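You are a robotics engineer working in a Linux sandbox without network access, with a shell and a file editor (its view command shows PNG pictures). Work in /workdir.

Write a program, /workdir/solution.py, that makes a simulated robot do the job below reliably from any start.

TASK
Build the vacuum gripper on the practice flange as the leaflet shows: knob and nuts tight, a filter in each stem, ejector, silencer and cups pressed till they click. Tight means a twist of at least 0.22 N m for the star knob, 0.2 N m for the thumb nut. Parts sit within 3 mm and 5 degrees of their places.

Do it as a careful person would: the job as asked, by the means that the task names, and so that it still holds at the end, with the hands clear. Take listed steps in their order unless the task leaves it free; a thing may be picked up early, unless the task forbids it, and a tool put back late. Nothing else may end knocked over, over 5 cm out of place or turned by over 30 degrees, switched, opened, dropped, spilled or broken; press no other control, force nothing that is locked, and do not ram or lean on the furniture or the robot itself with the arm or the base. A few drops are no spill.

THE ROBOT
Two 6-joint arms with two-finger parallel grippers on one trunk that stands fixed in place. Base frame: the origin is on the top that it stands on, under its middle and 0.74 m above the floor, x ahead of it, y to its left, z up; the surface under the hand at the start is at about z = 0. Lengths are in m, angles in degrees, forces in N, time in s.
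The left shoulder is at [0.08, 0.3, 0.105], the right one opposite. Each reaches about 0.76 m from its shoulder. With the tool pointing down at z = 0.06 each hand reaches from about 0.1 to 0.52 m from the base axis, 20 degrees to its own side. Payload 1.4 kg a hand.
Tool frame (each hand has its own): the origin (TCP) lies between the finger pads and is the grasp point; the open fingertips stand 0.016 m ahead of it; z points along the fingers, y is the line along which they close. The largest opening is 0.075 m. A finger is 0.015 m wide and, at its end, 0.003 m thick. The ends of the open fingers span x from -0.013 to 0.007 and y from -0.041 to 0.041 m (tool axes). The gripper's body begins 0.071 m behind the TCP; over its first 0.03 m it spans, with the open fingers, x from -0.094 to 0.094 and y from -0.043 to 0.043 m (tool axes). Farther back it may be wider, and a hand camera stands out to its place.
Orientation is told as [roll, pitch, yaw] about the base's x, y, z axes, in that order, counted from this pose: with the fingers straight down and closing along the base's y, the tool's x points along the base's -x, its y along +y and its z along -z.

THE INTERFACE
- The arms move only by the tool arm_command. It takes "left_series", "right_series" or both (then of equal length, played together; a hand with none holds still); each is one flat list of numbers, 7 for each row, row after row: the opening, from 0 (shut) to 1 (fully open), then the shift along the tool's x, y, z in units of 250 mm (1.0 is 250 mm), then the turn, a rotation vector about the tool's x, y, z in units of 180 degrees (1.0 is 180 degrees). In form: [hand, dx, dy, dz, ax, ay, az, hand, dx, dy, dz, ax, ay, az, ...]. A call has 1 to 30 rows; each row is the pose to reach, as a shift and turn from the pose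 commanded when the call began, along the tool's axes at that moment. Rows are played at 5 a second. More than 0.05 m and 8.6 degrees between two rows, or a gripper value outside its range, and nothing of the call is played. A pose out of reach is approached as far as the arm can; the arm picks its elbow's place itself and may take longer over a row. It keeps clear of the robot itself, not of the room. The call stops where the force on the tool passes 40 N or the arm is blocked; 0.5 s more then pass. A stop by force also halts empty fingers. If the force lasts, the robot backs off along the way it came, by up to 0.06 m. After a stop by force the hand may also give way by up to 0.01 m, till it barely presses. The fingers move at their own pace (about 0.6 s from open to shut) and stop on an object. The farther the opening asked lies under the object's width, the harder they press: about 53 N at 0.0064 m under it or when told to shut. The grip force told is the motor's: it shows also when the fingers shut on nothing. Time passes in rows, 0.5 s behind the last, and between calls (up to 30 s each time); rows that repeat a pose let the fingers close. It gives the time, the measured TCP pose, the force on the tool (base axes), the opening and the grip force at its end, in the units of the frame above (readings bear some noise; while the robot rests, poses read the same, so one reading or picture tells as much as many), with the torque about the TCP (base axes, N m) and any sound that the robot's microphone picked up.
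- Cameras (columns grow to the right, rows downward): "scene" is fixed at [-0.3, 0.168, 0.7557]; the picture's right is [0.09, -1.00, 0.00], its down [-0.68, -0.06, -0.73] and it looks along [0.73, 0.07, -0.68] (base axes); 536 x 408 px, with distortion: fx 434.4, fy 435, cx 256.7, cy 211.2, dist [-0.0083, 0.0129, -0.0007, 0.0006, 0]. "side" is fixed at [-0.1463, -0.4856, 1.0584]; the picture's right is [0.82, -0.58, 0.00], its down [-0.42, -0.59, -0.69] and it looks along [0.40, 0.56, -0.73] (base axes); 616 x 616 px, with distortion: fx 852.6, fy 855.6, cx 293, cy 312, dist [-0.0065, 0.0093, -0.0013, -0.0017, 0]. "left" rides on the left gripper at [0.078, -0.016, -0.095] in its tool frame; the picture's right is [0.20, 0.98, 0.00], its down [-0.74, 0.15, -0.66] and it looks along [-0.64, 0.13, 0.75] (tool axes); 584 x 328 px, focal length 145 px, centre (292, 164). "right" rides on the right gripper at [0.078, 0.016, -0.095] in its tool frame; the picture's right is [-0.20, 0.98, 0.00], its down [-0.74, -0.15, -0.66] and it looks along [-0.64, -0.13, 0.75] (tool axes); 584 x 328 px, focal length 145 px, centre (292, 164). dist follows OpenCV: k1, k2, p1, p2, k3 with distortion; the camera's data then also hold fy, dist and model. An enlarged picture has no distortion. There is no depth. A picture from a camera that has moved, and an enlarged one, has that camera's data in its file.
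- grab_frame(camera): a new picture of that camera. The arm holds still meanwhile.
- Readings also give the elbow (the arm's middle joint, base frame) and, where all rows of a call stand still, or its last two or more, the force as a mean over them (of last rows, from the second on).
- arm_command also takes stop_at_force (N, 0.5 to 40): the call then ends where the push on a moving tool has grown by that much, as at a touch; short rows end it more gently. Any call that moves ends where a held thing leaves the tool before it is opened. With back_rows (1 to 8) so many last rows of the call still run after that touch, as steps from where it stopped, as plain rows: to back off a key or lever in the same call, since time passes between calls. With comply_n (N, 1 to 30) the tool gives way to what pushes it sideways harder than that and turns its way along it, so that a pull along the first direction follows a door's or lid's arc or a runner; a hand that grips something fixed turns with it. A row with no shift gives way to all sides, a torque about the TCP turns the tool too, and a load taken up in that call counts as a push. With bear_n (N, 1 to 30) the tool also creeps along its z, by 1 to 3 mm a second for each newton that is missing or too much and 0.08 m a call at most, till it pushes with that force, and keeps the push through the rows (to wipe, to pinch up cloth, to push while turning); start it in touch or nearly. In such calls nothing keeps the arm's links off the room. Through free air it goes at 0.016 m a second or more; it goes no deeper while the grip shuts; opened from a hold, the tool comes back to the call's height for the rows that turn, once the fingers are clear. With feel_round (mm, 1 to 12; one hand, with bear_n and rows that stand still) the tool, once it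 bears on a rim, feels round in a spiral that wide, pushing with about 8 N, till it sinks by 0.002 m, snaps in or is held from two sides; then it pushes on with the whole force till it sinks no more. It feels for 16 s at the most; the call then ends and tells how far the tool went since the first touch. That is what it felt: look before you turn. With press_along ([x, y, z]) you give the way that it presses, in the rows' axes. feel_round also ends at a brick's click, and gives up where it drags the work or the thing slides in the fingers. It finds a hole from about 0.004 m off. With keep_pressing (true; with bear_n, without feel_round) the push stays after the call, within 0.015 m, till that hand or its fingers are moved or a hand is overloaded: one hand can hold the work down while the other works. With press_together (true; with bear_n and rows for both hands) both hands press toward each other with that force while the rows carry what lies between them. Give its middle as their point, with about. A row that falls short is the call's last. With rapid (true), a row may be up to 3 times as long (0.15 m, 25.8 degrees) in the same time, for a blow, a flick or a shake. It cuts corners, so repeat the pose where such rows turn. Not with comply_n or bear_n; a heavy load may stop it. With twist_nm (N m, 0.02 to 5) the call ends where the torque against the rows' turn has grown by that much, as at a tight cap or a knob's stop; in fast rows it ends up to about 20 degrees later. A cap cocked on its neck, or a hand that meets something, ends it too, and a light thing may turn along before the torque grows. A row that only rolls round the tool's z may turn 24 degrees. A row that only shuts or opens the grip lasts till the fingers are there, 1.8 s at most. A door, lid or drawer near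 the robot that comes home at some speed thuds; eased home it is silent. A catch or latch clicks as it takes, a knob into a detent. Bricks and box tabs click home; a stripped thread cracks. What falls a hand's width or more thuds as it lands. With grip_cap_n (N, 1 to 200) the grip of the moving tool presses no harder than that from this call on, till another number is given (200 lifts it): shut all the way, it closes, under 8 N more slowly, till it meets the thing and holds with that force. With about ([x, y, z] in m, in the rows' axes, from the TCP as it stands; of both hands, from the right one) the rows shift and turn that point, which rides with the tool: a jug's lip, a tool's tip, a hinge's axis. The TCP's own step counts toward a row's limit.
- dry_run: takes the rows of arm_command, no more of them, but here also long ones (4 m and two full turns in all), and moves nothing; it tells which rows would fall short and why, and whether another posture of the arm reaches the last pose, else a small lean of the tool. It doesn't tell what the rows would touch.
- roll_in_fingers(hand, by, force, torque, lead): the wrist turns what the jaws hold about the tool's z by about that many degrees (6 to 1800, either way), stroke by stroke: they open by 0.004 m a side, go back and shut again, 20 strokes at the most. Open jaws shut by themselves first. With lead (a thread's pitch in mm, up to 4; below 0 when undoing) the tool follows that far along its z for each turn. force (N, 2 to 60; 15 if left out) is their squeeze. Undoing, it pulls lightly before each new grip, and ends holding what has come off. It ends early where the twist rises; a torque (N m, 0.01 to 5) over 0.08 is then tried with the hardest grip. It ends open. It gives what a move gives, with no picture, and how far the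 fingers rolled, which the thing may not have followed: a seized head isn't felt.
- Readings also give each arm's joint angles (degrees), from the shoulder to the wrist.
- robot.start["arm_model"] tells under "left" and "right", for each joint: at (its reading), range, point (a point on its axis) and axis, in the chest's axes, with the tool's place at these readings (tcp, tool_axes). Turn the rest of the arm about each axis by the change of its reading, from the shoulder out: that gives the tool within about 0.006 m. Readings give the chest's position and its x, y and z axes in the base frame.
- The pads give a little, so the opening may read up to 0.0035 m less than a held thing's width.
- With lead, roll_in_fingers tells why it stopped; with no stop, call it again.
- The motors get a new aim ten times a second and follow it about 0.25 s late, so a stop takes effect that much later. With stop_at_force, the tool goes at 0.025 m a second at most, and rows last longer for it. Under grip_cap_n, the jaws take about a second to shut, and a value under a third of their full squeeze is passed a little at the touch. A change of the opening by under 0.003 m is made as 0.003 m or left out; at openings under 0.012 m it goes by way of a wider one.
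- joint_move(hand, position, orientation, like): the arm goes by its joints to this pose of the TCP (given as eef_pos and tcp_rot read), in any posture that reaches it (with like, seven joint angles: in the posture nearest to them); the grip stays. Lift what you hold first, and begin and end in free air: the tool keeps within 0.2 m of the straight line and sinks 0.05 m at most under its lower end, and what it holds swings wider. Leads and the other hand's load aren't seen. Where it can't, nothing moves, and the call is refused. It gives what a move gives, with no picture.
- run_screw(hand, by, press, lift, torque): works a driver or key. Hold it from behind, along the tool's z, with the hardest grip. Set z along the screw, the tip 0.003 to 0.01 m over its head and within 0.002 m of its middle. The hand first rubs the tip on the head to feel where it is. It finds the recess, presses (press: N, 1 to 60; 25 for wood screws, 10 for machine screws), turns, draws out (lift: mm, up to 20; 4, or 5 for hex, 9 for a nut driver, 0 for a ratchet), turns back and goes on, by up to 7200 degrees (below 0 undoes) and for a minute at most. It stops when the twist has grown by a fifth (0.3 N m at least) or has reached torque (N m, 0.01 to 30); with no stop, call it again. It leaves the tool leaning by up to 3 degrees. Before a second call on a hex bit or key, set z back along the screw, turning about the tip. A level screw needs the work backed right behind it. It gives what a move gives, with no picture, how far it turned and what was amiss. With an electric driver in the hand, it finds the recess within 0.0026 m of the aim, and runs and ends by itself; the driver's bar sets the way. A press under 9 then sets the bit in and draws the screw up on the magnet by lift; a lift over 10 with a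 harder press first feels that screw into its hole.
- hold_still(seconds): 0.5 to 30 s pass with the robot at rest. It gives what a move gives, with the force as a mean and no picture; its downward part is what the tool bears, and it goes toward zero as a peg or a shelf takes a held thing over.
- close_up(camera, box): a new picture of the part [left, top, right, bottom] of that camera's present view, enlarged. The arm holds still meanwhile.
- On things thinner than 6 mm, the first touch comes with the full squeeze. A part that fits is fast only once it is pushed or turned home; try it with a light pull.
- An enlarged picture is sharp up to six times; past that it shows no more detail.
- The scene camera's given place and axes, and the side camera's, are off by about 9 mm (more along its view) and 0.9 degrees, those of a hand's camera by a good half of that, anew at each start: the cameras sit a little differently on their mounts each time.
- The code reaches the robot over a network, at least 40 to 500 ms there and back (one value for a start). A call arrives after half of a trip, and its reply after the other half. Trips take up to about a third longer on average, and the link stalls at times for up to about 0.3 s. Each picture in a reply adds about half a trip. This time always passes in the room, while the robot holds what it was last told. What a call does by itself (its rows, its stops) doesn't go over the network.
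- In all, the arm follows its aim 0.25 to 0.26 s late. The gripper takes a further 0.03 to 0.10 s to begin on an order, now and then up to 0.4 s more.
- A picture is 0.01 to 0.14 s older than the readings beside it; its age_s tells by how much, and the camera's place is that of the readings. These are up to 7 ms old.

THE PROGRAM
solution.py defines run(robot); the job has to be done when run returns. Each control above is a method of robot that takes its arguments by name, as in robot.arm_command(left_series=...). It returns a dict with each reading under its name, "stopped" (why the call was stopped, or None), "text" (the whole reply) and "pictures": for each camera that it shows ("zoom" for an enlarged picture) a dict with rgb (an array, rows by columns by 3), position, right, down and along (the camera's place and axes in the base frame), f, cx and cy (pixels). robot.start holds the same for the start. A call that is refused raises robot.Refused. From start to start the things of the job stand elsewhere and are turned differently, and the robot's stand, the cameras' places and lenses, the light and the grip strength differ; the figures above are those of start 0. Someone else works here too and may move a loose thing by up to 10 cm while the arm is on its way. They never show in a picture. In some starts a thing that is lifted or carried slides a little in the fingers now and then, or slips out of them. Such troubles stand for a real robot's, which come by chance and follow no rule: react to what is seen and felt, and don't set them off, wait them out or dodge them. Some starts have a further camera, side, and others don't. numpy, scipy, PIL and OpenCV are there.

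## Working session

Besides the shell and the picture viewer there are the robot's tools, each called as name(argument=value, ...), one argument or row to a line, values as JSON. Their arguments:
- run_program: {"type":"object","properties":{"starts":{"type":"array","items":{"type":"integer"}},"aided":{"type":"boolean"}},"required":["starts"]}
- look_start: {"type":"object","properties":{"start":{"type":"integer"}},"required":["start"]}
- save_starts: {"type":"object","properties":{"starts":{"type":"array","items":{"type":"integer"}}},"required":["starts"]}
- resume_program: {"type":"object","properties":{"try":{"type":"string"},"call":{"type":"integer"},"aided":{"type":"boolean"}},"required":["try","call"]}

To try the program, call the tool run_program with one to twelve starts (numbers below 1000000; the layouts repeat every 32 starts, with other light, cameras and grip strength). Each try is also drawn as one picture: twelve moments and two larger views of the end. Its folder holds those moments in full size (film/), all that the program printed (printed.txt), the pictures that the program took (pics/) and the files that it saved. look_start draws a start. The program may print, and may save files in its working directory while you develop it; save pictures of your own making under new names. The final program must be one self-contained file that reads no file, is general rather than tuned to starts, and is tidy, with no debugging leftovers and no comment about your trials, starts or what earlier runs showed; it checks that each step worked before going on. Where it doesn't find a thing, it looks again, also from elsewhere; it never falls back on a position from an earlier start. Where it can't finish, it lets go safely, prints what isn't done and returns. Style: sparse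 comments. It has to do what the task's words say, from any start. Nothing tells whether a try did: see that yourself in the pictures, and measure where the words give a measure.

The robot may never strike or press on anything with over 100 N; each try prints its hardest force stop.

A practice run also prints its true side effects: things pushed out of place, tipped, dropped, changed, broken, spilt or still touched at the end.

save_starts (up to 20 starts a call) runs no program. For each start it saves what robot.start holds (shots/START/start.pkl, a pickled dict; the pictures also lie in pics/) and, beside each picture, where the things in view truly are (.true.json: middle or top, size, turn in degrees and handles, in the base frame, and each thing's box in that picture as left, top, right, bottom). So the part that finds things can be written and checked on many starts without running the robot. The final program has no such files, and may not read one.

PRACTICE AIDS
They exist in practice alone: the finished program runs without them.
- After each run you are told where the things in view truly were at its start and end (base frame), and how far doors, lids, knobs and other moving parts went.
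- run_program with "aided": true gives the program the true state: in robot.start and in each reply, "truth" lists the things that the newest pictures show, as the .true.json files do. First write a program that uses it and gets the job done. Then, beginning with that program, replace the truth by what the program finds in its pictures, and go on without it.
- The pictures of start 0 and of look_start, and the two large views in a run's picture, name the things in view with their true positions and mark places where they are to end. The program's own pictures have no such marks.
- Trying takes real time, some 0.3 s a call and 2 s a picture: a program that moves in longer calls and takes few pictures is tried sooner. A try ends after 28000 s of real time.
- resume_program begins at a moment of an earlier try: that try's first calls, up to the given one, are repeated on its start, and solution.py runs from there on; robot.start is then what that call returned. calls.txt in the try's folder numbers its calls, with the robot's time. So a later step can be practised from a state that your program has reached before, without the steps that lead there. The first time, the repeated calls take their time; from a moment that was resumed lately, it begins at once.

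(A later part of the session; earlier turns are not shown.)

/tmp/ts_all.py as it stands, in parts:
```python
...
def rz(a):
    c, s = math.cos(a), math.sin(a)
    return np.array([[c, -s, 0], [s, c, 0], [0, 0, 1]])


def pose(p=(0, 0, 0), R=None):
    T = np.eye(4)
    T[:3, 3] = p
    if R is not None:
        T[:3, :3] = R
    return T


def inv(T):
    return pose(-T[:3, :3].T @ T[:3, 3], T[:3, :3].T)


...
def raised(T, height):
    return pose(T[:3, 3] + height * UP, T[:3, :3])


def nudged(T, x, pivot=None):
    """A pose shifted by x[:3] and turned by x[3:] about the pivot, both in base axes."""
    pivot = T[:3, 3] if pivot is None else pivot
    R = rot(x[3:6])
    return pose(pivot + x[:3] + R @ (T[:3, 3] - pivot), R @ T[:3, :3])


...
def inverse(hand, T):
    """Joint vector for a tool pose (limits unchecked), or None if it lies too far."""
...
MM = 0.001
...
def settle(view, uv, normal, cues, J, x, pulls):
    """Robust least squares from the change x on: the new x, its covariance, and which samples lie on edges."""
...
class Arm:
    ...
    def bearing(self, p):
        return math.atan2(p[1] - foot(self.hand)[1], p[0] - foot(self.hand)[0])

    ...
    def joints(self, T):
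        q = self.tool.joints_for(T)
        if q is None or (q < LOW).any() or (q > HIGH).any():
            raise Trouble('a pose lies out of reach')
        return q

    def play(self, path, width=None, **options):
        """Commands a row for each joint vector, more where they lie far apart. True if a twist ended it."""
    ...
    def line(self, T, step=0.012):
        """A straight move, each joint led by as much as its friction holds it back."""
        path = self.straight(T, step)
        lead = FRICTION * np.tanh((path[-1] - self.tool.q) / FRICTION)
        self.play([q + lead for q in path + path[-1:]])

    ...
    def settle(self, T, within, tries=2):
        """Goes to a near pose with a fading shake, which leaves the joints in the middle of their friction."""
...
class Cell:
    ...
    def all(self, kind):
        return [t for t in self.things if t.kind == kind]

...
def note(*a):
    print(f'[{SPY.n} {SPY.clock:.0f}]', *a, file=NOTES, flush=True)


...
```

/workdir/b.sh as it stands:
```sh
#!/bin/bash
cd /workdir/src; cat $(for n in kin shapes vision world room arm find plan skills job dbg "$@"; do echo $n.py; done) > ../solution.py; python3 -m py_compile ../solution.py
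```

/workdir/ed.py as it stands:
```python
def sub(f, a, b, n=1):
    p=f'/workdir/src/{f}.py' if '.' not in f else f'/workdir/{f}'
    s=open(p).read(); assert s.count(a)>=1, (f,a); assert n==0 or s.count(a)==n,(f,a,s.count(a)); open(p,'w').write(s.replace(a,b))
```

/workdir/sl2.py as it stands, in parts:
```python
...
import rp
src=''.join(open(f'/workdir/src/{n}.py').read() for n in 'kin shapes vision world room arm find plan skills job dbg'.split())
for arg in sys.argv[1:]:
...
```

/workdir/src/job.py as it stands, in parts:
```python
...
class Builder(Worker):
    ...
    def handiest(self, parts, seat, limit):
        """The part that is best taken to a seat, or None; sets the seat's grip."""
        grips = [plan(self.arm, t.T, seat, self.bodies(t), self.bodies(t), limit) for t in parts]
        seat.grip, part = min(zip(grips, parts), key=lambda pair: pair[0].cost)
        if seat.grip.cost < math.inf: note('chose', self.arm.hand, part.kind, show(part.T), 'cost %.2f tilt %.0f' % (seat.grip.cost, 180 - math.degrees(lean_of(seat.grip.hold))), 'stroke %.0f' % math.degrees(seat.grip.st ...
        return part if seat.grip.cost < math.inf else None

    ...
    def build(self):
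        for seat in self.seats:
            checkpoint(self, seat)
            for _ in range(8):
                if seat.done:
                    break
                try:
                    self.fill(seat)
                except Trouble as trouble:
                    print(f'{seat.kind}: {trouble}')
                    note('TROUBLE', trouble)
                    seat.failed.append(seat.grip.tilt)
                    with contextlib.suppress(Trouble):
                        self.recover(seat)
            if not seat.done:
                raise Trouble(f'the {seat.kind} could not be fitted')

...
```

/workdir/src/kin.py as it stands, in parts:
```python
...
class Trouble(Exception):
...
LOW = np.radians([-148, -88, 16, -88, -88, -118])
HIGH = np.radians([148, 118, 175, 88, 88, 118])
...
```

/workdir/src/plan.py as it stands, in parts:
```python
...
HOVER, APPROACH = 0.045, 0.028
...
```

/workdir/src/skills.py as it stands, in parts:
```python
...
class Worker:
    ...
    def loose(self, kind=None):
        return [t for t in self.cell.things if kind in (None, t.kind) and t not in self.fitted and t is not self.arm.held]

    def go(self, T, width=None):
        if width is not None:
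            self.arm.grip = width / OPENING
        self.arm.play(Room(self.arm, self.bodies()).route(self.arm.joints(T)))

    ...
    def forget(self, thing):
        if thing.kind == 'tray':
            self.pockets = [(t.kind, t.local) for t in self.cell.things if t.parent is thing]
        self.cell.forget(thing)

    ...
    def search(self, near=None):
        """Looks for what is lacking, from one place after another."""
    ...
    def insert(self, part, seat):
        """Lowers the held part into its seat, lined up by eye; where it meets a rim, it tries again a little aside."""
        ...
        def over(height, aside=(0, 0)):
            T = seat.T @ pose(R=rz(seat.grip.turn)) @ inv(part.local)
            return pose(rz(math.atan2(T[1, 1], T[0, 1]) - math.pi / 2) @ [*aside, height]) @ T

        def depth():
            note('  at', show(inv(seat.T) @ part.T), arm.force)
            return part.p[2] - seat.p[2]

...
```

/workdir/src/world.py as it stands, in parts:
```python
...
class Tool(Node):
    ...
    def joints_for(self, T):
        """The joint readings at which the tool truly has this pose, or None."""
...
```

```bash
cd /workdir; python3 - <<'E'
import re,glob,collections
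lifts=collections.Counter(); drops=collections.Counter(); n=0
for f in sorted(glob.glob('runs/05[2-7]*/notes.txt')+glob.glob('runs/063*/notes.txt')):
    t=open(f).read()
    if '===== cup' not in t and '===== keeper' not in t: continue
    n+=1; seat=None; last=None; ev=[]
    for l in t.split('\n'):
        m=re.search(r'===== (\w+) (\d+)',l)
        if m: seat=int(m[2])
        m=re.search(r'\] took (\w+)',l)
        if m: last=(m[1],seat if m[1]=='keeper' else ''); lifts[last]+=1
        if 'TROUBLE' in l and ('left the tool' in l or 'left the fingers' in l): drops[last]+=1; ev.append(last)
    if ev: print(f[5:-10],ev)
print(n,{k:(drops[k],v) for k,v in lifts.items()})
E
```

```text
052_start103 [('filter', ''), ('stem', ''), ('nut', ''), ('nut', ''), ('nut', ''), ('cup', '')]
056_start114 [('keeper', 0)]
056_start116 [('frame', '')]
057_start121 [('silencer', '')]
063_start157 [('frame', ''), ('keeper', 7)]
063_start162 [('keeper', 7)]
063_start315 [('keeper', 7)]
48 {('keeper', 0): (1, 72), ('cup', ''): (1, 220), ('frame', ''): (2, 55), ('knob', ''): (0, 55), ('stem', ''): (1, 189), ('keeper', 6): (0, 47), ('keeper', 7): (3, 49), ('nut', ''): (3, 109), ('silencer', ''): (1, 54), ('ejector', ''): (0, 51), ('filter', ''): (1, 194)}
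```

```bash
cd /workdir; sed -n 62,111p src/world.py; cat > /tmp/j.py <<'E'
import sys,time
sys.argv=['ts.py','063_start160','none']; exec(open('/workdir/ts.py').read())
b=g['restore']('063_start160',672); arm=b.arm; seat=b.seats[12]
part=b.handiest(b.loose('filter'),seat,0.7)
local=pose(np.array([9.4,0,31.5])*MM,Rotation.from_euler('xyz',[160,-6,-105.5],degrees=True).as_matrix())
T=seat.T@pose(R=rz(seat.grip.turn))@inv(local)
rng=np.random.default_rng(0); bad=0
for h in (0.04,0.03,0.019,0.0):
    q=arm.tool.joints_for(raised(T,h)); print(h,None if q is None else np.degrees(q), np.degrees(inverse('left',raised(T,h))))
for i in range(2000):
    U=nudged(raised(T,0.04),rng.normal(size=6)*[.002,.002,.002,.01,.01,.01])
    bad+=arm.tool.joints_for(U) is None
print(bad)
E
python3 /tmp/j.py
```

```text
        size = np.array([lens.w, lens.h])
        uv = np.clip(lens.pixels(apply(inv(self.T), points)), 0, size)
        extent = size * np.clip((np.ptp(uv, axis=0) / size).max(), 1 / most, 1)
        corner = np.clip((uv.min(0) + uv.max(0) - extent) / 2, 0, size - extent)
        return [int(round(v)) for v in (*corner, *(corner + extent))]


MID = np.radians([0, 45, 80, 45, 0, 0])
STRAIGHTEST = math.radians(22)
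MASSES = np.array([[0, 0, 0, 0], [1, 0.8, 0.4, 0.7], [0, 1.4, 0.7, 1.2], [0, 0, 2.4, 4.2], [0, 0, 0, 10], [0, 0, 0, 0]])
WOBBLE = np.diag(spread(0.9, 0.8, 0.2, 0.2))


class Tool(Node):
    """The true tool pose. Terms: a shift that the joints make up, the base's lean, the joints' offsets,
    gains and sags, and a wobble that fades as the arm moves."""
    size = 30
    prior = np.concatenate([np.diag(spread(3.5, 3.5, 0.8, 0.6)), np.radians([1.0, 1.0, 1.2, 2.5, 1.8, 2]), np.full(6, 0.004),
                            np.radians([0, 0.7, 0.7, 0.7, 0.5, 0]), WOBBLE])

    def __init__(self, hand, read, q):
        super().__init__(None)
        self.hand, self.values = hand, np.zeros(self.size)
        self.set_reading(read, q)

    def first_spread(self):
        """Whatever the joints' errors, the tool starts within millimetres of its reading."""
        S = np.diag(self.prior)
        S[:3, 3:24] -= self.own_motion(self.p)[:3, 3:24] * self.prior[3:24]
        return S

    def joint_terms(self, q):
        points, axes, T = chain(self.hand, q)
        J = turns(axes, T[:3, 3] - points)
        shift = np.linalg.solve(J.T @ J + 0.011 ** 2 * np.eye(6), J.T[:, :3])
        arms = MASSES @ np.vstack([points[2:5], apply(T, [-CRANK, 0, -0.1])]) - MASSES.sum(1)[:, None] * points
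        sag = arms[:, 0] * axes[:, 1] - arms[:, 1] * axes[:, 0]
        return np.hstack([shift, np.zeros((6, 3)), np.eye(6), np.diag(q - MID), np.diag(sag)])

    def true_joints(self, q):
        return q + self.joint_terms(q) @ self.values[:24]

    def model(self, q):
        T = forward(self.hand, self.true_joints(q))
        return nudged(nudged(T, np.r_[0, 0, 0, self.values[3:6]], foot(self.hand)), self.values[24:])

    def set_reading(self, read, q):
        self.read, self.q = read, q
        self.local = self.model(q) @ inv(forward(self.hand, q)) @ read

[672 0] chose left filter [341.8   5.5   4.5] [  -0.4    0.  -119.7] cost 0.32 tilt 22 stroke 0
0.04 [-1.69 42.23 36.57 75.46 -0.28 -0.17] [-1.91 51.07 22.02 86.12 -0.37 -0.03]
0.03 [-1.69 39.52 43.99 70.73 -0.28 -0.17] [-1.91 46.8  32.65 79.76 -0.37 -0.03]
0.019 [-1.69 37.88 49.48 66.87 -0.28 -0.17] [-1.91 44.44 39.6  75.17 -0.37 -0.03]
0.0 [-1.7  36.19 56.76 61.25 -0.28 -0.17] [-1.91 42.1  48.2  68.9  -0.37 -0.03]
978
```

```bash
cd /workdir; python3 - <<'E'
import sys; sys.path.insert(0,'/workdir')
from ed import sub
sub('arm','''    def rise(self, height):
        """Goes up, drawing back as far as its reach demands."""
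        back = rz(self.bearing(self.tool.p))[:, 0]
        for drawn in np.arange(0, 0.1, 0.005):
            T = nudged(raised(self.T, height), np.r_[-drawn * back, 0, 0, 0])
            q = self.tool.joints_for(T)
            if q is not None and (q < HIGH).all() and (q > LOW).all():
                return self.line(T)
        self.play([self.aim - [0, height / 0.35, 0, 0, 0, 0]])
''','''    def drawn_in(self, T, most):
        """The pose, drawn back as far as the arm's reach demands."""
        for drawn in np.arange(0, most, 0.005):
            U = pose(-drawn * rz(self.bearing(T[:3, 3]))[:, 0]) @ T
            with contextlib.suppress(Trouble):
                self.joints(U)
                return U
        raise Trouble('a pose lies out of reach')

    def rise(self, height):
        try:
            goal = self.drawn_in(raised(self.T, height), 0.1)
        except Trouble:
            self.play([self.aim - [0, height / 0.35, 0, 0, 0, 0]])
        else:
            self.line(goal)
''')
sub('skills','self.go(over(entry + APPROACH))','self.go(arm.drawn_in(over(entry + APPROACH), 0.012))')
E
./b.sh; cat src/kin.py | sed -n 1,100p
```

```text
import collections
import contextlib
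import itertools
import math

import cv2
import numpy as np
from scipy.spatial.transform import Rotation

DOWN = np.diag([-1.0, 1.0, -1.0])
UP = np.array([0.0, 0.0, 1.0])


class Trouble(Exception):
    pass


# ---------------------------------------------------------------- poses and the arm's geometry

def rot(v):
    return cv2.Rodrigues(np.array(v, float))[0]


def rotvec(R):
    return Rotation.from_matrix(R).as_rotvec()


def rx(a):
    c, s = math.cos(a), math.sin(a)
    return np.array([[1, 0, 0], [0, c, -s], [0, s, c]])


def ry(a):
    c, s = math.cos(a), math.sin(a)
    return np.array([[c, 0, s], [0, 1, 0], [-s, 0, c]])


def rz(a):
    c, s = math.cos(a), math.sin(a)
    return np.array([[c, -s, 0], [s, c, 0], [0, 0, 1]])


def pose(p=(0, 0, 0), R=None):
    T = np.eye(4)
    T[:3, 3] = p
    if R is not None:
        T[:3, :3] = R
    return T


def inv(T):
    return pose(-T[:3, :3].T @ T[:3, 3], T[:3, :3].T)


def apply(T, P):
    return np.asarray(P, float) @ T[:3, :3].T + T[:3, 3]


def unit(v):
    return np.asarray(v, float) / np.linalg.norm(v)


def wrap(a):
    return (a + math.pi) % (2 * math.pi) - math.pi


def rpy_to_R(rpy):
    return Rotation.from_euler('xyz', rpy, degrees=True).as_matrix() @ DOWN


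def yaw_of(T):
    return math.atan2(T[1, 0], T[0, 0])


def lean_of(T):
    return math.acos(max(-1.0, min(1.0, T[2, 2])))


def toppled(T):
    return lean_of(T) > 0.45


def raised(T, height):
    return pose(T[:3, 3] + height * UP, T[:3, :3])


def nudged(T, x, pivot=None):
    """A pose shifted by x[:3] and turned by x[3:] about the pivot, both in base axes."""
    pivot = T[:3, 3] if pivot is None else pivot
    R = rot(x[3:6])
    return pose(pivot + x[:3] + R @ (T[:3, 3] - pivot), R @ T[:3, :3])


def gap(A, B):
    return np.r_[B[:3, 3] - A[:3, 3], rotvec(B[:3, :3] @ A[:3, :3].T)]


def between(A, B, share):
    return nudged(A, share * gap(A, B))
```

```bash
cd /workdir; sed -n 100,147p src/kin.py; cat src/shapes.py
```

```text
def tool_axes(heading, tilt):
    """Fingers closing level, leaning by tilt from straight down toward the heading."""
    return rz(heading) @ ry(-tilt) @ DOWN


# Joint vector: turn, shoulder, elbow, wrist pitch, wrist yaw, roll; radians, the same sense on both arms.
SIDE = {'left': 1, 'right': -1}
UPPER, FORE, FORE_BEND = 0.264, 0.25224, math.atan2(0.06, 0.245)
WRIST, HAND, CRANK = 0.074, 0.1663, 0.044
LOW = np.radians([-148, -88, 16, -88, -88, -118])
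HIGH = np.radians([148, 118, 175, 88, 88, 118])


def foot(hand):
    return np.array([0.06, 0.3 * SIDE[hand], 0.105])


def camera_place(hand):
    return np.array([0.078, -0.016 * SIDE[hand], -0.095])


def joints_of(hand, angles):
    a, s = np.radians(angles), SIDE[hand]
    return np.array([-s * a[0], a[1], a[3], a[4], s * (a[5] - math.pi / 2), s * a[6]])


def chain(hand, q):
    """Points on the six joint axes, the axes, and the tool's pose."""
    R1 = rz(q[0])
    shoulder = foot(hand) + 0.02 * R1[:, 0]
    elbow = shoulder + UPPER * (R1 @ ry(q[1]))[:, 2]
    wrist = elbow + FORE * (R1 @ ry(q[1] + q[2] - FORE_BEND))[:, 2]
    R4 = R1 @ ry(q[1] + q[2] + q[3])
    cross = wrist + WRIST * R4[:, 2]
    R5 = R4 @ rx(-q[4])
    R6 = R5 @ rz(-q[5])
    T = pose(cross + R6 @ [CRANK, 0, HAND], R6)
    points = np.array([foot(hand), shoulder, elbow, wrist, cross, cross])
    axes = np.array([UP, R1[:, 1], R1[:, 1], R1[:, 1], -R4[:, 0], -R5[:, 2]])
    return points, axes, T


def forward(hand, q):
    return chain(hand, q)[2]




# ---------------------------------------------------------------- shapes of the parts (mm in, metres kept)

MM = 0.001
STEP = 1.6 * MM


def circle(x, y, z, r, step=STEP):
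    a = np.linspace(0, 2 * math.pi, max(20, int(2 * math.pi * r / step)), endpoint=False)
    c, s = np.cos(a), np.sin(a)
    return np.stack([x + r * c, y + r * s, z + 0 * a], 1), np.stack([-s, c, 0 * a], 1)


def segment(a, b, step=STEP):
    a, b = np.asarray(a, float), np.asarray(b, float)
    n = max(1, int(np.linalg.norm(b - a) / step))
    return a + np.outer((np.arange(n) + 0.5) / n, b - a), np.tile(unit(b - a), (n, 1))


def joined(curves):
    return tuple(np.concatenate(column) for column in zip(*curves))


class Round:
    """An upright turned piece, given as (radius, height) pairs from below."""

    def __init__(self, cue, profile, at=(0, 0)):
        self.cue = cue
        self.r, self.z = np.array(profile, float).T * MM
        self.x, self.y = np.array(at, float) * MM
        self.z0, self.z1 = self.z[0], self.z[-1]
        self.centre = np.array([self.x, self.y, (self.z0 + self.z1) / 2])
        self.corner = self.r.max()
        self.half = np.full(2, self.corner)
        self.size = math.hypot(self.corner, (self.z1 - self.z0) / 2)
        self.rims = [circle(self.x, self.y, z, r) for r, z in zip(self.r, self.z)]
        self.outline = joined(self.rims)

    def inside(self, P):
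        return np.hypot(P[..., 0] - self.x, P[..., 1] - self.y) < np.interp(P[..., 2], self.z, self.r)

    def edges(self, eye):
        curves = list(self.rims)
        away, bearing = math.hypot(eye[0] - self.x, eye[1] - self.y), math.atan2(eye[1] - self.y, eye[0] - self.x)
        for r0, z0, r1, z1 in zip(self.r, self.z, self.r[1:], self.z[1:]):
            reach = r0 + (r1 - r0) * (eye[2] - z0) / (z1 - z0)
            if z1 - z0 > 2.5 * MM and abs(reach) < away:
                for sign in (-1, 1):
                    a = bearing + sign * math.acos(reach / away)
                    c, s = math.cos(a), math.sin(a)
                    curves.append(segment([self.x + r0 * c, self.y + r0 * s, z0], [self.x + r1 * c, self.y + r1 * s, z1]))
        return joined(curves)


class Slab:
    """A level plate with rounded corners."""

    def __init__(self, cue, length, width, z0, z1, corner=0.0, at=(0, 0), step=2.5):
        self.cue = cue
        self.half = np.array([length, width]) * MM / 2
        self.z0, self.z1, self.corner = z0 * MM, z1 * MM, corner * MM
        self.centre = np.array([*at, (z0 + z1) / 2]) * MM
        self.size = math.hypot(*self.half, (self.z1 - self.z0) / 2)
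        (a, b), (c, d) = self.half, self.half - self.corner
        curves = []
        for z in (self.z0, self.z1):
            for s in (-1, 1):
                curves += [segment([-c, s * b, z], [c, s * b, z], step * MM), segment([s * a, -d, z], [s * a, d, z], step * MM)]
            if corner > 2:
                P, T = circle(0, 0, z, self.corner)
                curves.append((P + np.sign(P) * [c, d, 0], T))
        P, T = joined(curves)
        self.outline = P + [*self.centre[:2], 0], T

    def inside(self, P):
        d = np.maximum(np.abs(P[..., :2] - self.centre[:2]) - self.half + self.corner, 0)
        return np.hypot(d[..., 0], d[..., 1]) <= self.corner

    def edges(self, eye):
        return self.outline


class Wedge:
    """A piece of oblong section, given as rows (z, x0, x1, y0, y1)."""

    def __init__(self, cue, rows):
        self.cue = cue
        self.z, *self.sides = np.array(rows, float).T * MM
        self.z0, self.z1 = self.z[0], self.z[-1]
        x0, x1, y0, y1 = self.sides
        ribs = np.array([np.stack([x, y, self.z], 1) for x, y in ((x0, y0), (x1, y0), (x1, y1), (x0, y1))])
        self.centre = (ribs.min((0, 1)) + ribs.max((0, 1))) / 2
        self.size = np.linalg.norm(ribs - self.centre, axis=2).max()
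        self.outline = joined([segment(a, b, MM) for rib in ribs for a, b in zip(rib, rib[1:])]
                              + [segment(ribs[k - 1, -1], ribs[k, -1], 0.3 * MM) for k in range(4)])

    def inside(self, P):
        x0, x1, y0, y1 = (np.interp(P[..., 2], self.z, side) for side in self.sides)
        return (P[..., 0] > x0) & (P[..., 0] < x1) & (P[..., 1] > y0) & (P[..., 1] < y1)

    def edges(self, eye):
        return self.outline


class Shape:
    """Solid pieces, and marks: level circles (cue of their inside, x, y, z, radius), which face down at z = 0 and else up."""

    def __init__(self, solids, marks=()):
        self.solids = solids
        self.bottom, self.top = min(s.z0 for s in solids), max(s.z1 for s in solids)
        self.points = np.vstack([s.outline[0][::5] for s in solids])
        self.radius = np.hypot(self.points[:, 0], self.points[:, 1]).max()
        self.marks = []
        for cue, *place in marks:
            x, y, z, r = np.array(place, float) * MM
            P, T = circle(x, y, z, r)
            self.marks.append((cue, P, T, np.cross(T, UP)))


CORNERS = [(i, j) for i in (-1, 1) for j in (-1, 1)]
STEM_AT, STUD_AT, PORT_AT = (87, 50), 87, 45
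FLANGE_TOP, FRAME_THICK, COLLAR, KEEPER_THICK, TRAY_TOP, REST_TOP = 42, 16, 4, 8, 14, 12

FINGER = [(-68, -94, 6.5, 2.5, 25), (-50, -94, 6.5, 2.5, 23), (-38, -58.5, 6.5, 2.1, 16.2), (-17.6, -35.5, 6.5, 0.75, 7.5),
          (12, -7.4, 6.5, -0.1, 2.05), (13, -6.4, 5.5, -0.1, 1.9)]


def finger(sign):
    rows = [(z, x0, x1, *sorted((sign * y0, sign * y1))) for z, x0, x1, y0, y1 in FINGER]
    return Shape([Wedge(None, rows[:3]), Wedge('dark', rows[2:4]), Wedge('dark', rows[3:])])


# Each part's origin is the middle of the face that it rests on once built in.
SHAPES = {
    'finger+': finger(1), 'finger-': finger(-1),
    'palm': Shape([Slab(None, 106, 92, -89, -61, 0, (-44, 0)), Round(None, [(29, -165), (29, -89)], (-44, 0))]),
    'flange': Shape(
        [Slab('dark', 129.4, 99.5, 0, 7.8), Round('light', [(34, 7.8), (34, 20.6), (28, 31)]),
         Round('any', [(31.5, 34.3), (31.5, 42)]), Round('any', [(4, 42), (4, 71.4), (3.2, 72.2)]),
         Round('any', [(3, 42), (3, 52), (1.5, 54)], (0, -16))],
        [('light', 54.2 * i, 39.2 * j, 10.2, 4.4) for i, j in CORNERS] + [('any', 0, 0, 42, 31.5)]),
    'frame': Shape(
        [Slab('blue', 150, 48, 0, 16)] + [Slab('blue', 34, 136, 0, 16, 8, (s * STUD_AT, 0)) for s in (-1, 1)]
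        + [Round('any', [(3, 16), (3, 39.2), (2.3, 40)], (s * STUD_AT, 0)) for s in (-1, 1)],
        [('hole', i * STEM_AT[0], j * STEM_AT[1], 16, 8.2) for i, j in CORNERS]
        + [('yellow', -PORT_AT, 0, 16.1, 13), ('blue', -PORT_AT, 0, 16.1, 6.2), ('red', PORT_AT, 0, 16.1, 15),
           ('blue', PORT_AT, 0, 16.1, 8.2), ('hole', 0, 0, 16, 4.3), ('hole', 0, -16, 16, 3.3)]),
    'keeper': Shape([Slab('dark', 33.8, 135.7, 0, 8, 6)], [('any', 0, s * STEM_AT[1], 8, 11.4) for s in (-1, 1)] + [('hole', 0, 0, 8, 3.3)]),
    'tray': Shape([Slab('wood', 240, 100, 0, 14, step=4)]),
    'plinth': Shape([Slab(None, 74, 204, 0, 12, step=10)]),
    'leaflet': Shape([Slab(None, 428, 305, -200, 0, step=50)]),
    'wall': Shape([Slab(None, 3000, 200, 0, 1200, step=200)]),
    'stem': Shape([Round('any', [(7, -10), (8, -9), (8, 0)]), Round('any', [(14, 0), (14, 4)]), Round('any', [(11, 4), (11, 38.8), (9.9, 40)])],
                  [('hole', 0, 0, 39.3, 6.35), ('any', 0, 0, 4, 14)]),
    'filter': Shape([Round('white', [(5, 0), (6, 1), (6, 23), (5, 24)])]),
    'silencer': Shape([Round('yellow', [(4.3, -9), (5, -8.2), (5, 0)]),
                       Round('yellow', [(9, 0), (9, 8), (8.4, 9), (8.4, 22), (9, 23), (9, 29.3), (7, 31.5)])]),
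    'ejector': Shape([Round('yellow', [(5.3, -9.4), (6, -8.6), (6, 0)]),
                      Round('red', [(11, 0), (11, 8), (10.4, 9), (10.4, 22), (11, 23), (11, 29), (9, 31.2)]),
                      Round('dark', [(6.4, 31.2), (6.4, 36.4), (5.4, 37.4)])]),
    'knob': Shape([Round('dark', [(10, 0), (10, 6)]), Round('dark', [(17.1, 6), (17.1, 16)])], [('hole', 0, 0, z, 4.3) for z in (0, 16)]),
    'nut': Shape([Round('yellow', [(8.1, 0), (8.1, 6)]), Round('yellow', [(12.1, 6), (12.6, 7), (12.6, 15), (12.1, 16)])],
                 [('hole', 0, 0, z, 3.3) for z in (0, 16)]),
    'cup': Shape([Round('green', [(14.9, 0), (14.9, 12), (19, 16.5), (20, 18.5), (19.8, 20.5), (13.5, 26.5), (21.5, 34.5), (21.5, 35)])]),
}
```

```bash
cd /workdir; cat src/find.py
```

```text
# ---------------------------------------------------------------- finding things

COUNTS = {'frame': 1, 'tray': 1, 'keeper': 2, 'cup': 4, 'knob': 1, 'nut': 2, 'stem': 4, 'filter': 4, 'silencer': 1, 'ejector': 1}

# For each kind that stands on the table: its colour, and the height (mm) at which its outline is sought.
STOCK = {'flange': ('dark', 7), 'frame': ('blue', 14), 'tray': ('wood', 13), 'keeper': ('dark', 14), 'cup': ('green', 20),
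         'knob': ('dark', 11), 'nut': ('yellow', 11)}
POCKETS = ([('stem', (48 * k - 96, 25, TRAY_TOP)) for k in range(4)] + [('filter', (48 * k - 96, -25, 4)) for k in range(4)]
           + [('silencer', (96, -25, TRAY_TOP)), ('ejector', (96, 25, TRAY_TOP))])
RED_AT = {'frame': (PORT_AT, 0, FRAME_THICK), 'tray': (96, 25, 30)}
OBLONG = ('flange', 'frame', 'tray', 'keeper')

# Coloured patches on the leaflet and points on its rules, in mm from its middle.
PRINT = {'green': [(83, -80), (166, -80), (83, -131), (166, -131), (-40, -69), (-61, -86), (7, -88), (-11, -106), (-113, -64)],
         'blue': [(-77, 84), (-54, 76), (-31, 68), (110, -105), (136, -105)], 'dark': [(-183, 69), (-122, 62), (-150, 52), (55, 80)]}
RULES = ([(x, y) for x in (-200, -100, 0, 100, 200) for y in range(-135 if abs(x) > 100 else -45, 120, 15)]
         + [(x, y) for x in range(-190, 200, 30) for y in (122, 34, -55, -143)])


def grown(image, by):
    return cv2.dilate(np.float32(image), np.ones((2 * by + 1,) * 2))


def sharpness(view):
    """Above 0 at edges, but not in soft shadows or in the picture's grain."""
    fine, coarse = (np.linalg.norm(view.slope(WHITE, blur), axis=2) for blur in (1, 3))
    return fine - 0.5 * coarse - 0.012 - 2 * np.percentile(fine, 35)


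def colour_map(view, colour):
    """From 1 where the picture has that colour to -1 where it hasn't. Pale things stand out only by their edges."""
    image = cv2.GaussianBlur(view.image, (0, 0), 0.7)
    level = image.mean(2)
    r, g, b = np.moveaxis(image / (level[..., None] + 0.05), 2, 0)
    tint = np.abs(r - b) + np.abs(g - (r + b) / 2)
    excess = {'blue': lambda: b - r - 0.5, 'green': lambda: g - (r + b) / 2 - 0.3, 'red': lambda: r - g - 0.8, 'wood': lambda: r - b - 0.25,
              'yellow': lambda: np.minimum((r + g) / 2 - b - 0.55, 0.8 - r + g),
              'dark': lambda: np.minimum(0.5 - level, 0.4 - tint),
              'pale': lambda: np.minimum(grown(np.minimum(level - 0.45, 0.35 - tint), 3), 8 * grown(sharpness(view), 1))}[colour]()
    return np.clip(excess / 0.1, -1, 1)


def sample(view, image, P):
    C = apply(inv(view.T), P)
    uv = np.where(C[..., 2:] > 0.03, view.pixels(C), -9).clip(-9, 9999).astype(np.float32)
    return cv2.remap(image, uv, None, cv2.INTER_LINEAR)


def template(kind, yaw, pitch):
    """Weights that add up to 1/2 over a kind's coloured outline and to -1/2 over a ring round it."""
    shape = SHAPES[kind]
    n = int((shape.radius + 0.022) / pitch)
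    P = np.dstack([*np.meshgrid(*[np.arange(-n, n + 1) * pitch] * 2), np.zeros((2 * n + 1,) * 2)]) @ rz(yaw)
    own, other = np.zeros((2, 2 * n + 1, 2 * n + 1), bool)
    for solid in shape.solids:
        mask = own if solid.cue == STOCK[kind][0] else other
        mask |= solid.inside(P + solid.centre[2] * UP)
    away = cv2.distanceTransform(np.uint8(~own), cv2.DIST_L2, 3) * pitch
    ring, own = (away > 0.008) & (away < 0.022), own & ~other
    return np.float32(own / own.sum() - ring / ring.sum()) / 2


def on_bench(flange, P):
    """Whether points lie where parts can stand, and not behind the leaflet with its pictures of them."""
    x, y, _ = np.moveaxis(apply(inv(flange.T), P), -1, 0)
    return (np.abs(x) < 0.65) & (y > -0.45) & (y < np.where(np.abs(x) < 0.24, 0.19, 0.3))


def candidates(cell, view, kind, most=4):
    """Poses at which the view seems to show a new thing of that kind, the likeliest first."""
    colour, height = STOCK[kind]
    known = [t.body() for t in cell.things] + cell.hands()
    covered = cv2.dilate(np.uint8(view.outlines([p for b in known for p in b.pieces()]) | view.blocked), np.ones((3, 3)))
    pitch = max(0.003, SHAPES[kind].radius / 22)
    x, y = np.meshgrid(np.arange(-0.05, 1.05, pitch), np.arange(-0.85, 0.85, pitch))
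    P = np.dstack([x, y, np.full_like(x, height * MM)])
    signs = sample(view, np.where(covered, np.float32(0), colour_map(view, colour)), P)
    signs *= view.T[2, 3] > 0.35 * np.linalg.norm(P - view.T[:3, 3], axis=2)
    yaws = np.radians(np.arange(0, 180, 7.5)) if kind in OBLONG else [0.0]
    scores = np.array([cv2.filter2D(signs, -1, template(kind, yaw, pitch), borderType=cv2.BORDER_CONSTANT) for yaw in yaws])
    score = scores.max(0)
    for flange in cell.all('flange'):
        score *= on_bench(flange, P)
    found, taken = [], [t.p for t in cell.all(kind)]
    while len(found) < most:
        for p in taken:
            score[np.hypot(x - p[0], y - p[1]) < max(0.035, 0.7 * SHAPES[kind].radius)] = 0
        k = np.unravel_index(score.argmax(), score.shape)
        if score[k] < (0.4 if kind == 'tray' else 0.5):
            break
        found.append(pose([x[k], y[k], 0], rz(yaws[scores[:, k[0], k[1]].argmax()])))
        note('   candidate', kind, show(found[-1]), '%.2f' % score[k])
        taken = [P[k]]
    return found


def right_way(cell, view, kind, T):
    """Of a pose and its half turn: the flange faces the robot, and frame and tray have a red end."""
    def merit(T):
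        if kind == 'flange':
            return T[:2, 1] @ T[:2, 3]
        patch = np.mgrid[-12:13:3, -12:13:3, 0:1][..., 0].T * MM + np.array(RED_AT[kind]) * MM
        return sample(view, red, apply(T, patch)).mean() + 0.05 * T[:3, 0] @ cell.all('flange')[0].T[:3, 0]
    red = colour_map(view, 'red')
    return max(T, T @ pose(R=rz(math.pi)), key=merit) if kind == 'flange' or kind in RED_AT else T


def confirm(cell, camera, kind, T):
    """Takes a thing in, if a close-up shows its edges."""
    view = cell.snap(camera, T[:3, 3], SHAPES[kind].radius + 0.025)
    T = right_way(cell, view, kind, T)
    if kind == 'keeper':
        thing = cell.add(kind, raised(T, REST_TOP * MM / 2), None, spread(4, 6, 2, 5))
    else:
        thing = cell.add(kind, T, None, spread(4, 0.2, 0.1, 5 * (kind in OBLONG)))
    cell.belief.sighted(thing, camera, kind in OBLONG)
    fit = cell.fit(view, [thing])
    draw(fit, [thing])
    twice = any(np.linalg.norm(t.p - fit.bodies[0].T[:3, 3]) < 0.02 for t in cell.all(kind)[:-1])
    if twice or fit.support[0] < 0.6 or fit.count[0] < (150 if kind == 'flange' else 80 if kind in OBLONG else 50):
        cell.forget(thing)
        return None
    cell.belief.accept(fit)
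    return thing


def find_leaflet(cell, view):
    """How well the leaflet's print fits the view, and its pose in the flange's frame: first by its colours, then by its rules."""
    free = ~(view.blocked | view.outlines([p for hand in cell.hands() for p in hand.pieces()]))
    level = view.image.mean(2)
    maps = {colour: (colour_map(view, colour) + 1) / 2 for colour in PRINT}
    maps['rule'] = np.clip((cv2.morphologyEx(level, cv2.MORPH_CLOSE, np.ones((5, 5))) - level) / 0.06, 0, 1) * (level > 0.5)
    maps = {name: cv2.GaussianBlur(image * free, (0, 0), 1) for name, image in maps.items()}

    def best(marks, middle, xs, ys, yaws):
        shifts, found = middle[:3, 3] + np.array(list(itertools.product(xs, ys, [0])))[:, None] * MM, []
        for yaw in yaw_of(middle) + np.radians(yaws):
            placed = {name: apply(pose(R=rz(yaw)) @ LEAFLET, np.pad(points, ((0, 0), (0, 1))) * MM) for name, points in marks.items()}
            score = np.hstack([sample(view, maps[name], apply(cell.all('flange')[0].T, shifts + P)) for name, P in placed.items()]).mean(1)
            found.append((score.max(), yaw, pose(shifts[score.argmax(), 0], rz(yaw))))
        return max(found)[::2]

    fit, rough = best(PRINT, pose([0, 0.27, 0]), range(-120, 140, 4), range(-70, 70, 4), range(-8, 9))
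    return fit, best(dict(PRINT, rule=RULES), rough, range(-20, 21, 2), range(-20, 21, 2), np.arange(-6, 6, 0.5))[1]


# Round kinds, which may topple: their colour, the leans (degrees) at which they come to rest, the lean from which they
# safely drop into such a pose, and the heights (mm) at which they can be pinched.
Rests = collections.namedtuple('Rests', 'colour leans slack waists')
RESTS = {'stem': Rests('pale', (0, 95, 180), 7, (25, 11, 35)), 'filter': Rests('pale', (0, 90), 12, (14, 20, 6)),
         'silencer': Rests('yellow', (0, 90, 180), 3, (19, 27, 7)), 'ejector': Rests('red', (0, 90, 180), 3, (19, 27, 7)),
         'knob': Rests('dark', (0, 90, 180, 50), 12, (12,)), 'nut': Rests('yellow', (0, 90, 180, 56), 12, (12,)),
         'cup': Rests('green', (0, 90, 180), 15, (20,))}


def resting(kind, R, p, floor):
    """The pose of a part that rests, turned by R, on a floor with its middle over p."""
    body = Body(kind, pose(R=R))
    return pose([*(p - body.middle())[:2], floor - body.floor()], R)


def stray_patches(cell, view, kind, most=4):
    """Points at which the view shows a patch of a kind's colour that no known thing explains."""
    colour, shape, pitch = RESTS[kind].colour, SHAPES[kind], 0.002
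    solids = [(apply(t.T, s.outline[0]), isinstance(s, Slab) and s.cue != colour) for t in cell.things for s in t.shape.solids]
    known = [points for points, floor in solids if not floor] + [apply(t.T, mark[1]) for t in cell.things for mark in t.shape.marks]
    known += [p for b in cell.hands() + cell.furniture() if b.kind != 'wall' for p in b.pieces()]
    x, y = np.meshgrid(np.arange(-0.05, 1.05, pitch), np.arange(-0.85, 0.85, pitch))
    P = np.dstack([x, y, np.full_like(x, 0.015)])
    signs, covered, floors = (sample(view, cv2.GaussianBlur(np.float32(image), (0, 0), 1), P) for image in (
        (colour_map(view, colour) + 1) / 2, view.outlines(known) | view.blocked, view.outlines([points for points, floor in solids if floor])))
    signs *= (1 - grown(covered, 1)) * (1 - (colour == 'pale') * grown(floors, 1) * grown(1 - floors, 1))
    signs *= view.T[2, 3] > 0.35 * np.linalg.norm(P - view.T[:3, 3], axis=2)
    size = math.sqrt(shape.radius * (shape.top - shape.bottom) / 2) / pitch
    score = (cv2.GaussianBlur(signs, (0, 0), 0.6 * size) - cv2.GaussianBlur(signs, (0, 0), 2 * size)) * on_bench(cell.all('flange')[0], P)
    found = []
    while len(found) < most and score.max() > 0.08:
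        k = np.unravel_index(score.argmax(), score.shape)
        found.append(P[k])
        note('   patch', kind, P[k] * 1e3, '%.2f' % score[k])
        score[np.hypot(x - x[k], y - y[k]) < 2.5 * size * pitch] = 0
    return found


def resting_poses(cell, view, kind, p):
    """The poses in which a part that shows at a point may rest on the table or on a plate, or stand in a hole."""
    uv = view.project(p)
    plates = [(t, s, round(t.p[2] + s.z1, 3)) for t in cell.things for s in t.shape.solids if isinstance(s, Slab)]
    for lean, floor in itertools.product(np.radians(RESTS[kind].leans), {0} | {top for *_, top in plates}):
        middle = view.on_level(uv, floor + Body(kind, resting(kind, ry(lean), p, 0)).middle()[2])
        top, under = max([(0, '')] + [(top, t.kind) for t, s, top in plates if s.inside(apply(inv(t.T), middle))])
        if top == floor:
            for yaw in np.radians(np.arange(0, 360, 30)) if 0 < lean < 3 else [0]:
                yield resting(kind, rz(yaw) @ ry(lean), middle, floor)
            if under in ('tray', 'frame') and not lean and kind not in STOCK:
                for R in [np.eye(3)] + [rz(yaw) @ ry(0.35) for yaw in np.radians(np.arange(0, 360, 60)) if kind == 'filter']:
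                    yield resting(kind, R, middle, floor - 0.01)


def resting_spread(body, xy, z, pitch, yaw):
    """Spread of a round part that turns about its middle, but not about its own axis; from mm and degrees."""
    if abs(body.T[2, 2]) > 0.99:
        return spread(xy, 0.4)
    axes = np.radians([pitch * unit(np.cross(UP, body.T[:3, 2])), yaw * UP])
    return np.hstack([spread(xy, z)[:, :3], turns(axes, body.T[:3, 3] - body.middle())])


def identify(cell, camera, kind, p, least=8):
    """Takes a close-up, and fits the pose that best explains what shows near a point; None if none does."""
    view = cell.snap(camera, p, 0.045)
    others = [t.body() for t in cell.in_view(view)] + cell.hands()

    def ranked(poses, doubt, bar):
        fits = [Fit(view, [body], resting_spread(body, *doubt), others) for body in (Body(kind, T) for T in poses)]
        return sorted(((fit.count[0] * (fit.support[0] - bar), k, fit) for k, fit in enumerate(fits) if fit.count[0] > 30), reverse=True)

    rough = [fit.bodies[0] for *_, fit in ranked(resting_poses(cell, view, kind, p), (10, 2, 6, 10), 0.3)[:3]]
    if not rough:
        return None
    propped = [entry for entry in ranked([body.T for body in rough], (4, 2, 6, 10), 0.68) if entry[2].bodies[0].floor() > -0.002]
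    flat = ranked(resting_poses(cell, view, kind, rough[0].middle()), (4, 0.4, 1, 10), 0.6)
    for merit, _, fit in propped[:1] + flat[:2]: note('     guess', '%.2f/%d %.0f' % (fit.support[0], fit.count[0], merit), fit.bodies[0].middle() * 1e3, 'lean %.0f yaw %.0f' % (math.degrees(lean_of(fit.bodies[0].T)), math.degrees(math.atan2(*fit.bodies[0].T[1::-1, 2]))))
    return max(propped + flat + [(least, 0, None)], key=lambda entry: entry[0])[2]


def admit(cell, fit):
    """Takes in the part that a close-up was identified as."""
    body = fit.bodies[0]
    thing = cell.add(body.kind, body.T, None, resting_spread(body, 2, 0.7, 1, 4))
    cell.belief.sighted(thing, fit.view.camera, toppled(body.T))
    cell.match(fit.view, things=[thing])
```

```bash
cd /workdir; python3 - <<'E'
import sys; sys.path.insert(0,'/workdir')
from ed import sub
sub('skills','''            except Trouble as trouble:
                note('no view', trouble)
                continue''','''            except Trouble:
                continue''')
sub('skills','''                    arm.settle(over(entry + 0.005, aside), 0.0007)
                depth()
''','''                    arm.settle(over(entry + 0.005, aside), 0.0007)
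                note('  over', depth())
''')
sub('job','''                break
        raise Trouble(f'no {seat.kind} can be brought to its place')''','''                break
        for part in self.loose(seat.kind):
            if not part.parent and part in self.cell.things:
                self.forget(part)
                self.search(part.p)
        raise Trouble(f'no {seat.kind} can be brought to its place')''')
E
cat > strip.py <<'E'
import ast, re, sys
src = ''.join(open(f'/workdir/src/{n}.py').read() for n in 'kin shapes vision world room arm find plan skills job'.split())
head = open('/workdir/src/head.txt').read()
def debug(n):
    if isinstance(n, ast.Expr) and isinstance(n.value, ast.Call) and getattr(n.value.func, 'id', '') in ('note', 'draw', 'checkpoint'): return True
    return isinstance(n, (ast.If, ast.For)) and not n.orelse and all(map(debug, n.body))
drop = set()
for n in ast.walk(ast.parse(src)):
    if isinstance(n, ast.stmt) and debug(n): drop |= set(range(n.lineno, n.end_lineno + 1))
out = head + ''.join(l for k, l in enumerate(src.splitlines(True), 1) if k not in drop)
out = re.sub(r'\n{4,}', '\n\n\n', out)
tree = ast.parse(out)
open(sys.argv[1] if sys.argv[1:] else '/workdir/final.py', 'w').write(out)
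words = re.findall(r'\w+', re.sub(r'#.*', '', out))
import collections; c = collections.Counter(words)
names = {n.name for n in ast.walk(tree) if isinstance(n, (ast.FunctionDef, ast.ClassDef))} | {n.id for n in ast.walk(tree) if isinstance(n, ast.Name) and isinstance(n.ctx, ast.Store)} | {n.attr for n in ast.walk(tree) if isinstance(n, ast.Attribute) and isinstance(n.ctx, ast.Store)}
print('lines', out.count('\n'), 'unused', sorted(n for n in names if c[n] < 2))
loads = {n.attr for n in ast.walk(tree) if isinstance(n, ast.Attribute) and isinstance(n.ctx, ast.Load)}
print('attrs never read', sorted({n.attr for n in ast.walk(tree) if isinstance(n, ast.Attribute) and isinstance(n.ctx, ast.Store)} - loads))
for f in ast.walk(tree):
    if isinstance(f, ast.FunctionDef):
        st = {n.id for n in ast.walk(f) if isinstance(n, ast.Name) and isinstance(n.ctx, ast.Store)} | {a.arg for a in f.args.args}
        ld = {n.id for n in ast.walk(f) if isinstance(n, ast.Name) and isinstance(n.ctx, ast.Load)}
        if st - ld - {'_', 'self'}: print(' ', f.name, st - ld - {'_', 'self'})
print('long lines', sum(len(l) > 140 for l in out.split('\n')), 'max', max(map(len, out.split('\n'))), re.findall(r'note\(|draw\(|checkpoint|show\(', out))
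E
cat > src/head.txt <<'E'
"""Builds the vacuum gripper on the practice flange.

Every picture is fitted with edge models of the parts, and one filter keeps the parts' poses together with the errors of
the cameras and the arms. Each part is taken, lined up over its seat by eye, lowered, screwed or pressed home, and inspected.
"""
E
python3 strip.py
```

```text
lines 2451 unused ['run']
attrs never read []
  template {'mask'}
  edges {'eye'}
  edges {'eye'}
long lines 7 max 148 ['draw(', 'draw(', 'draw(']
```

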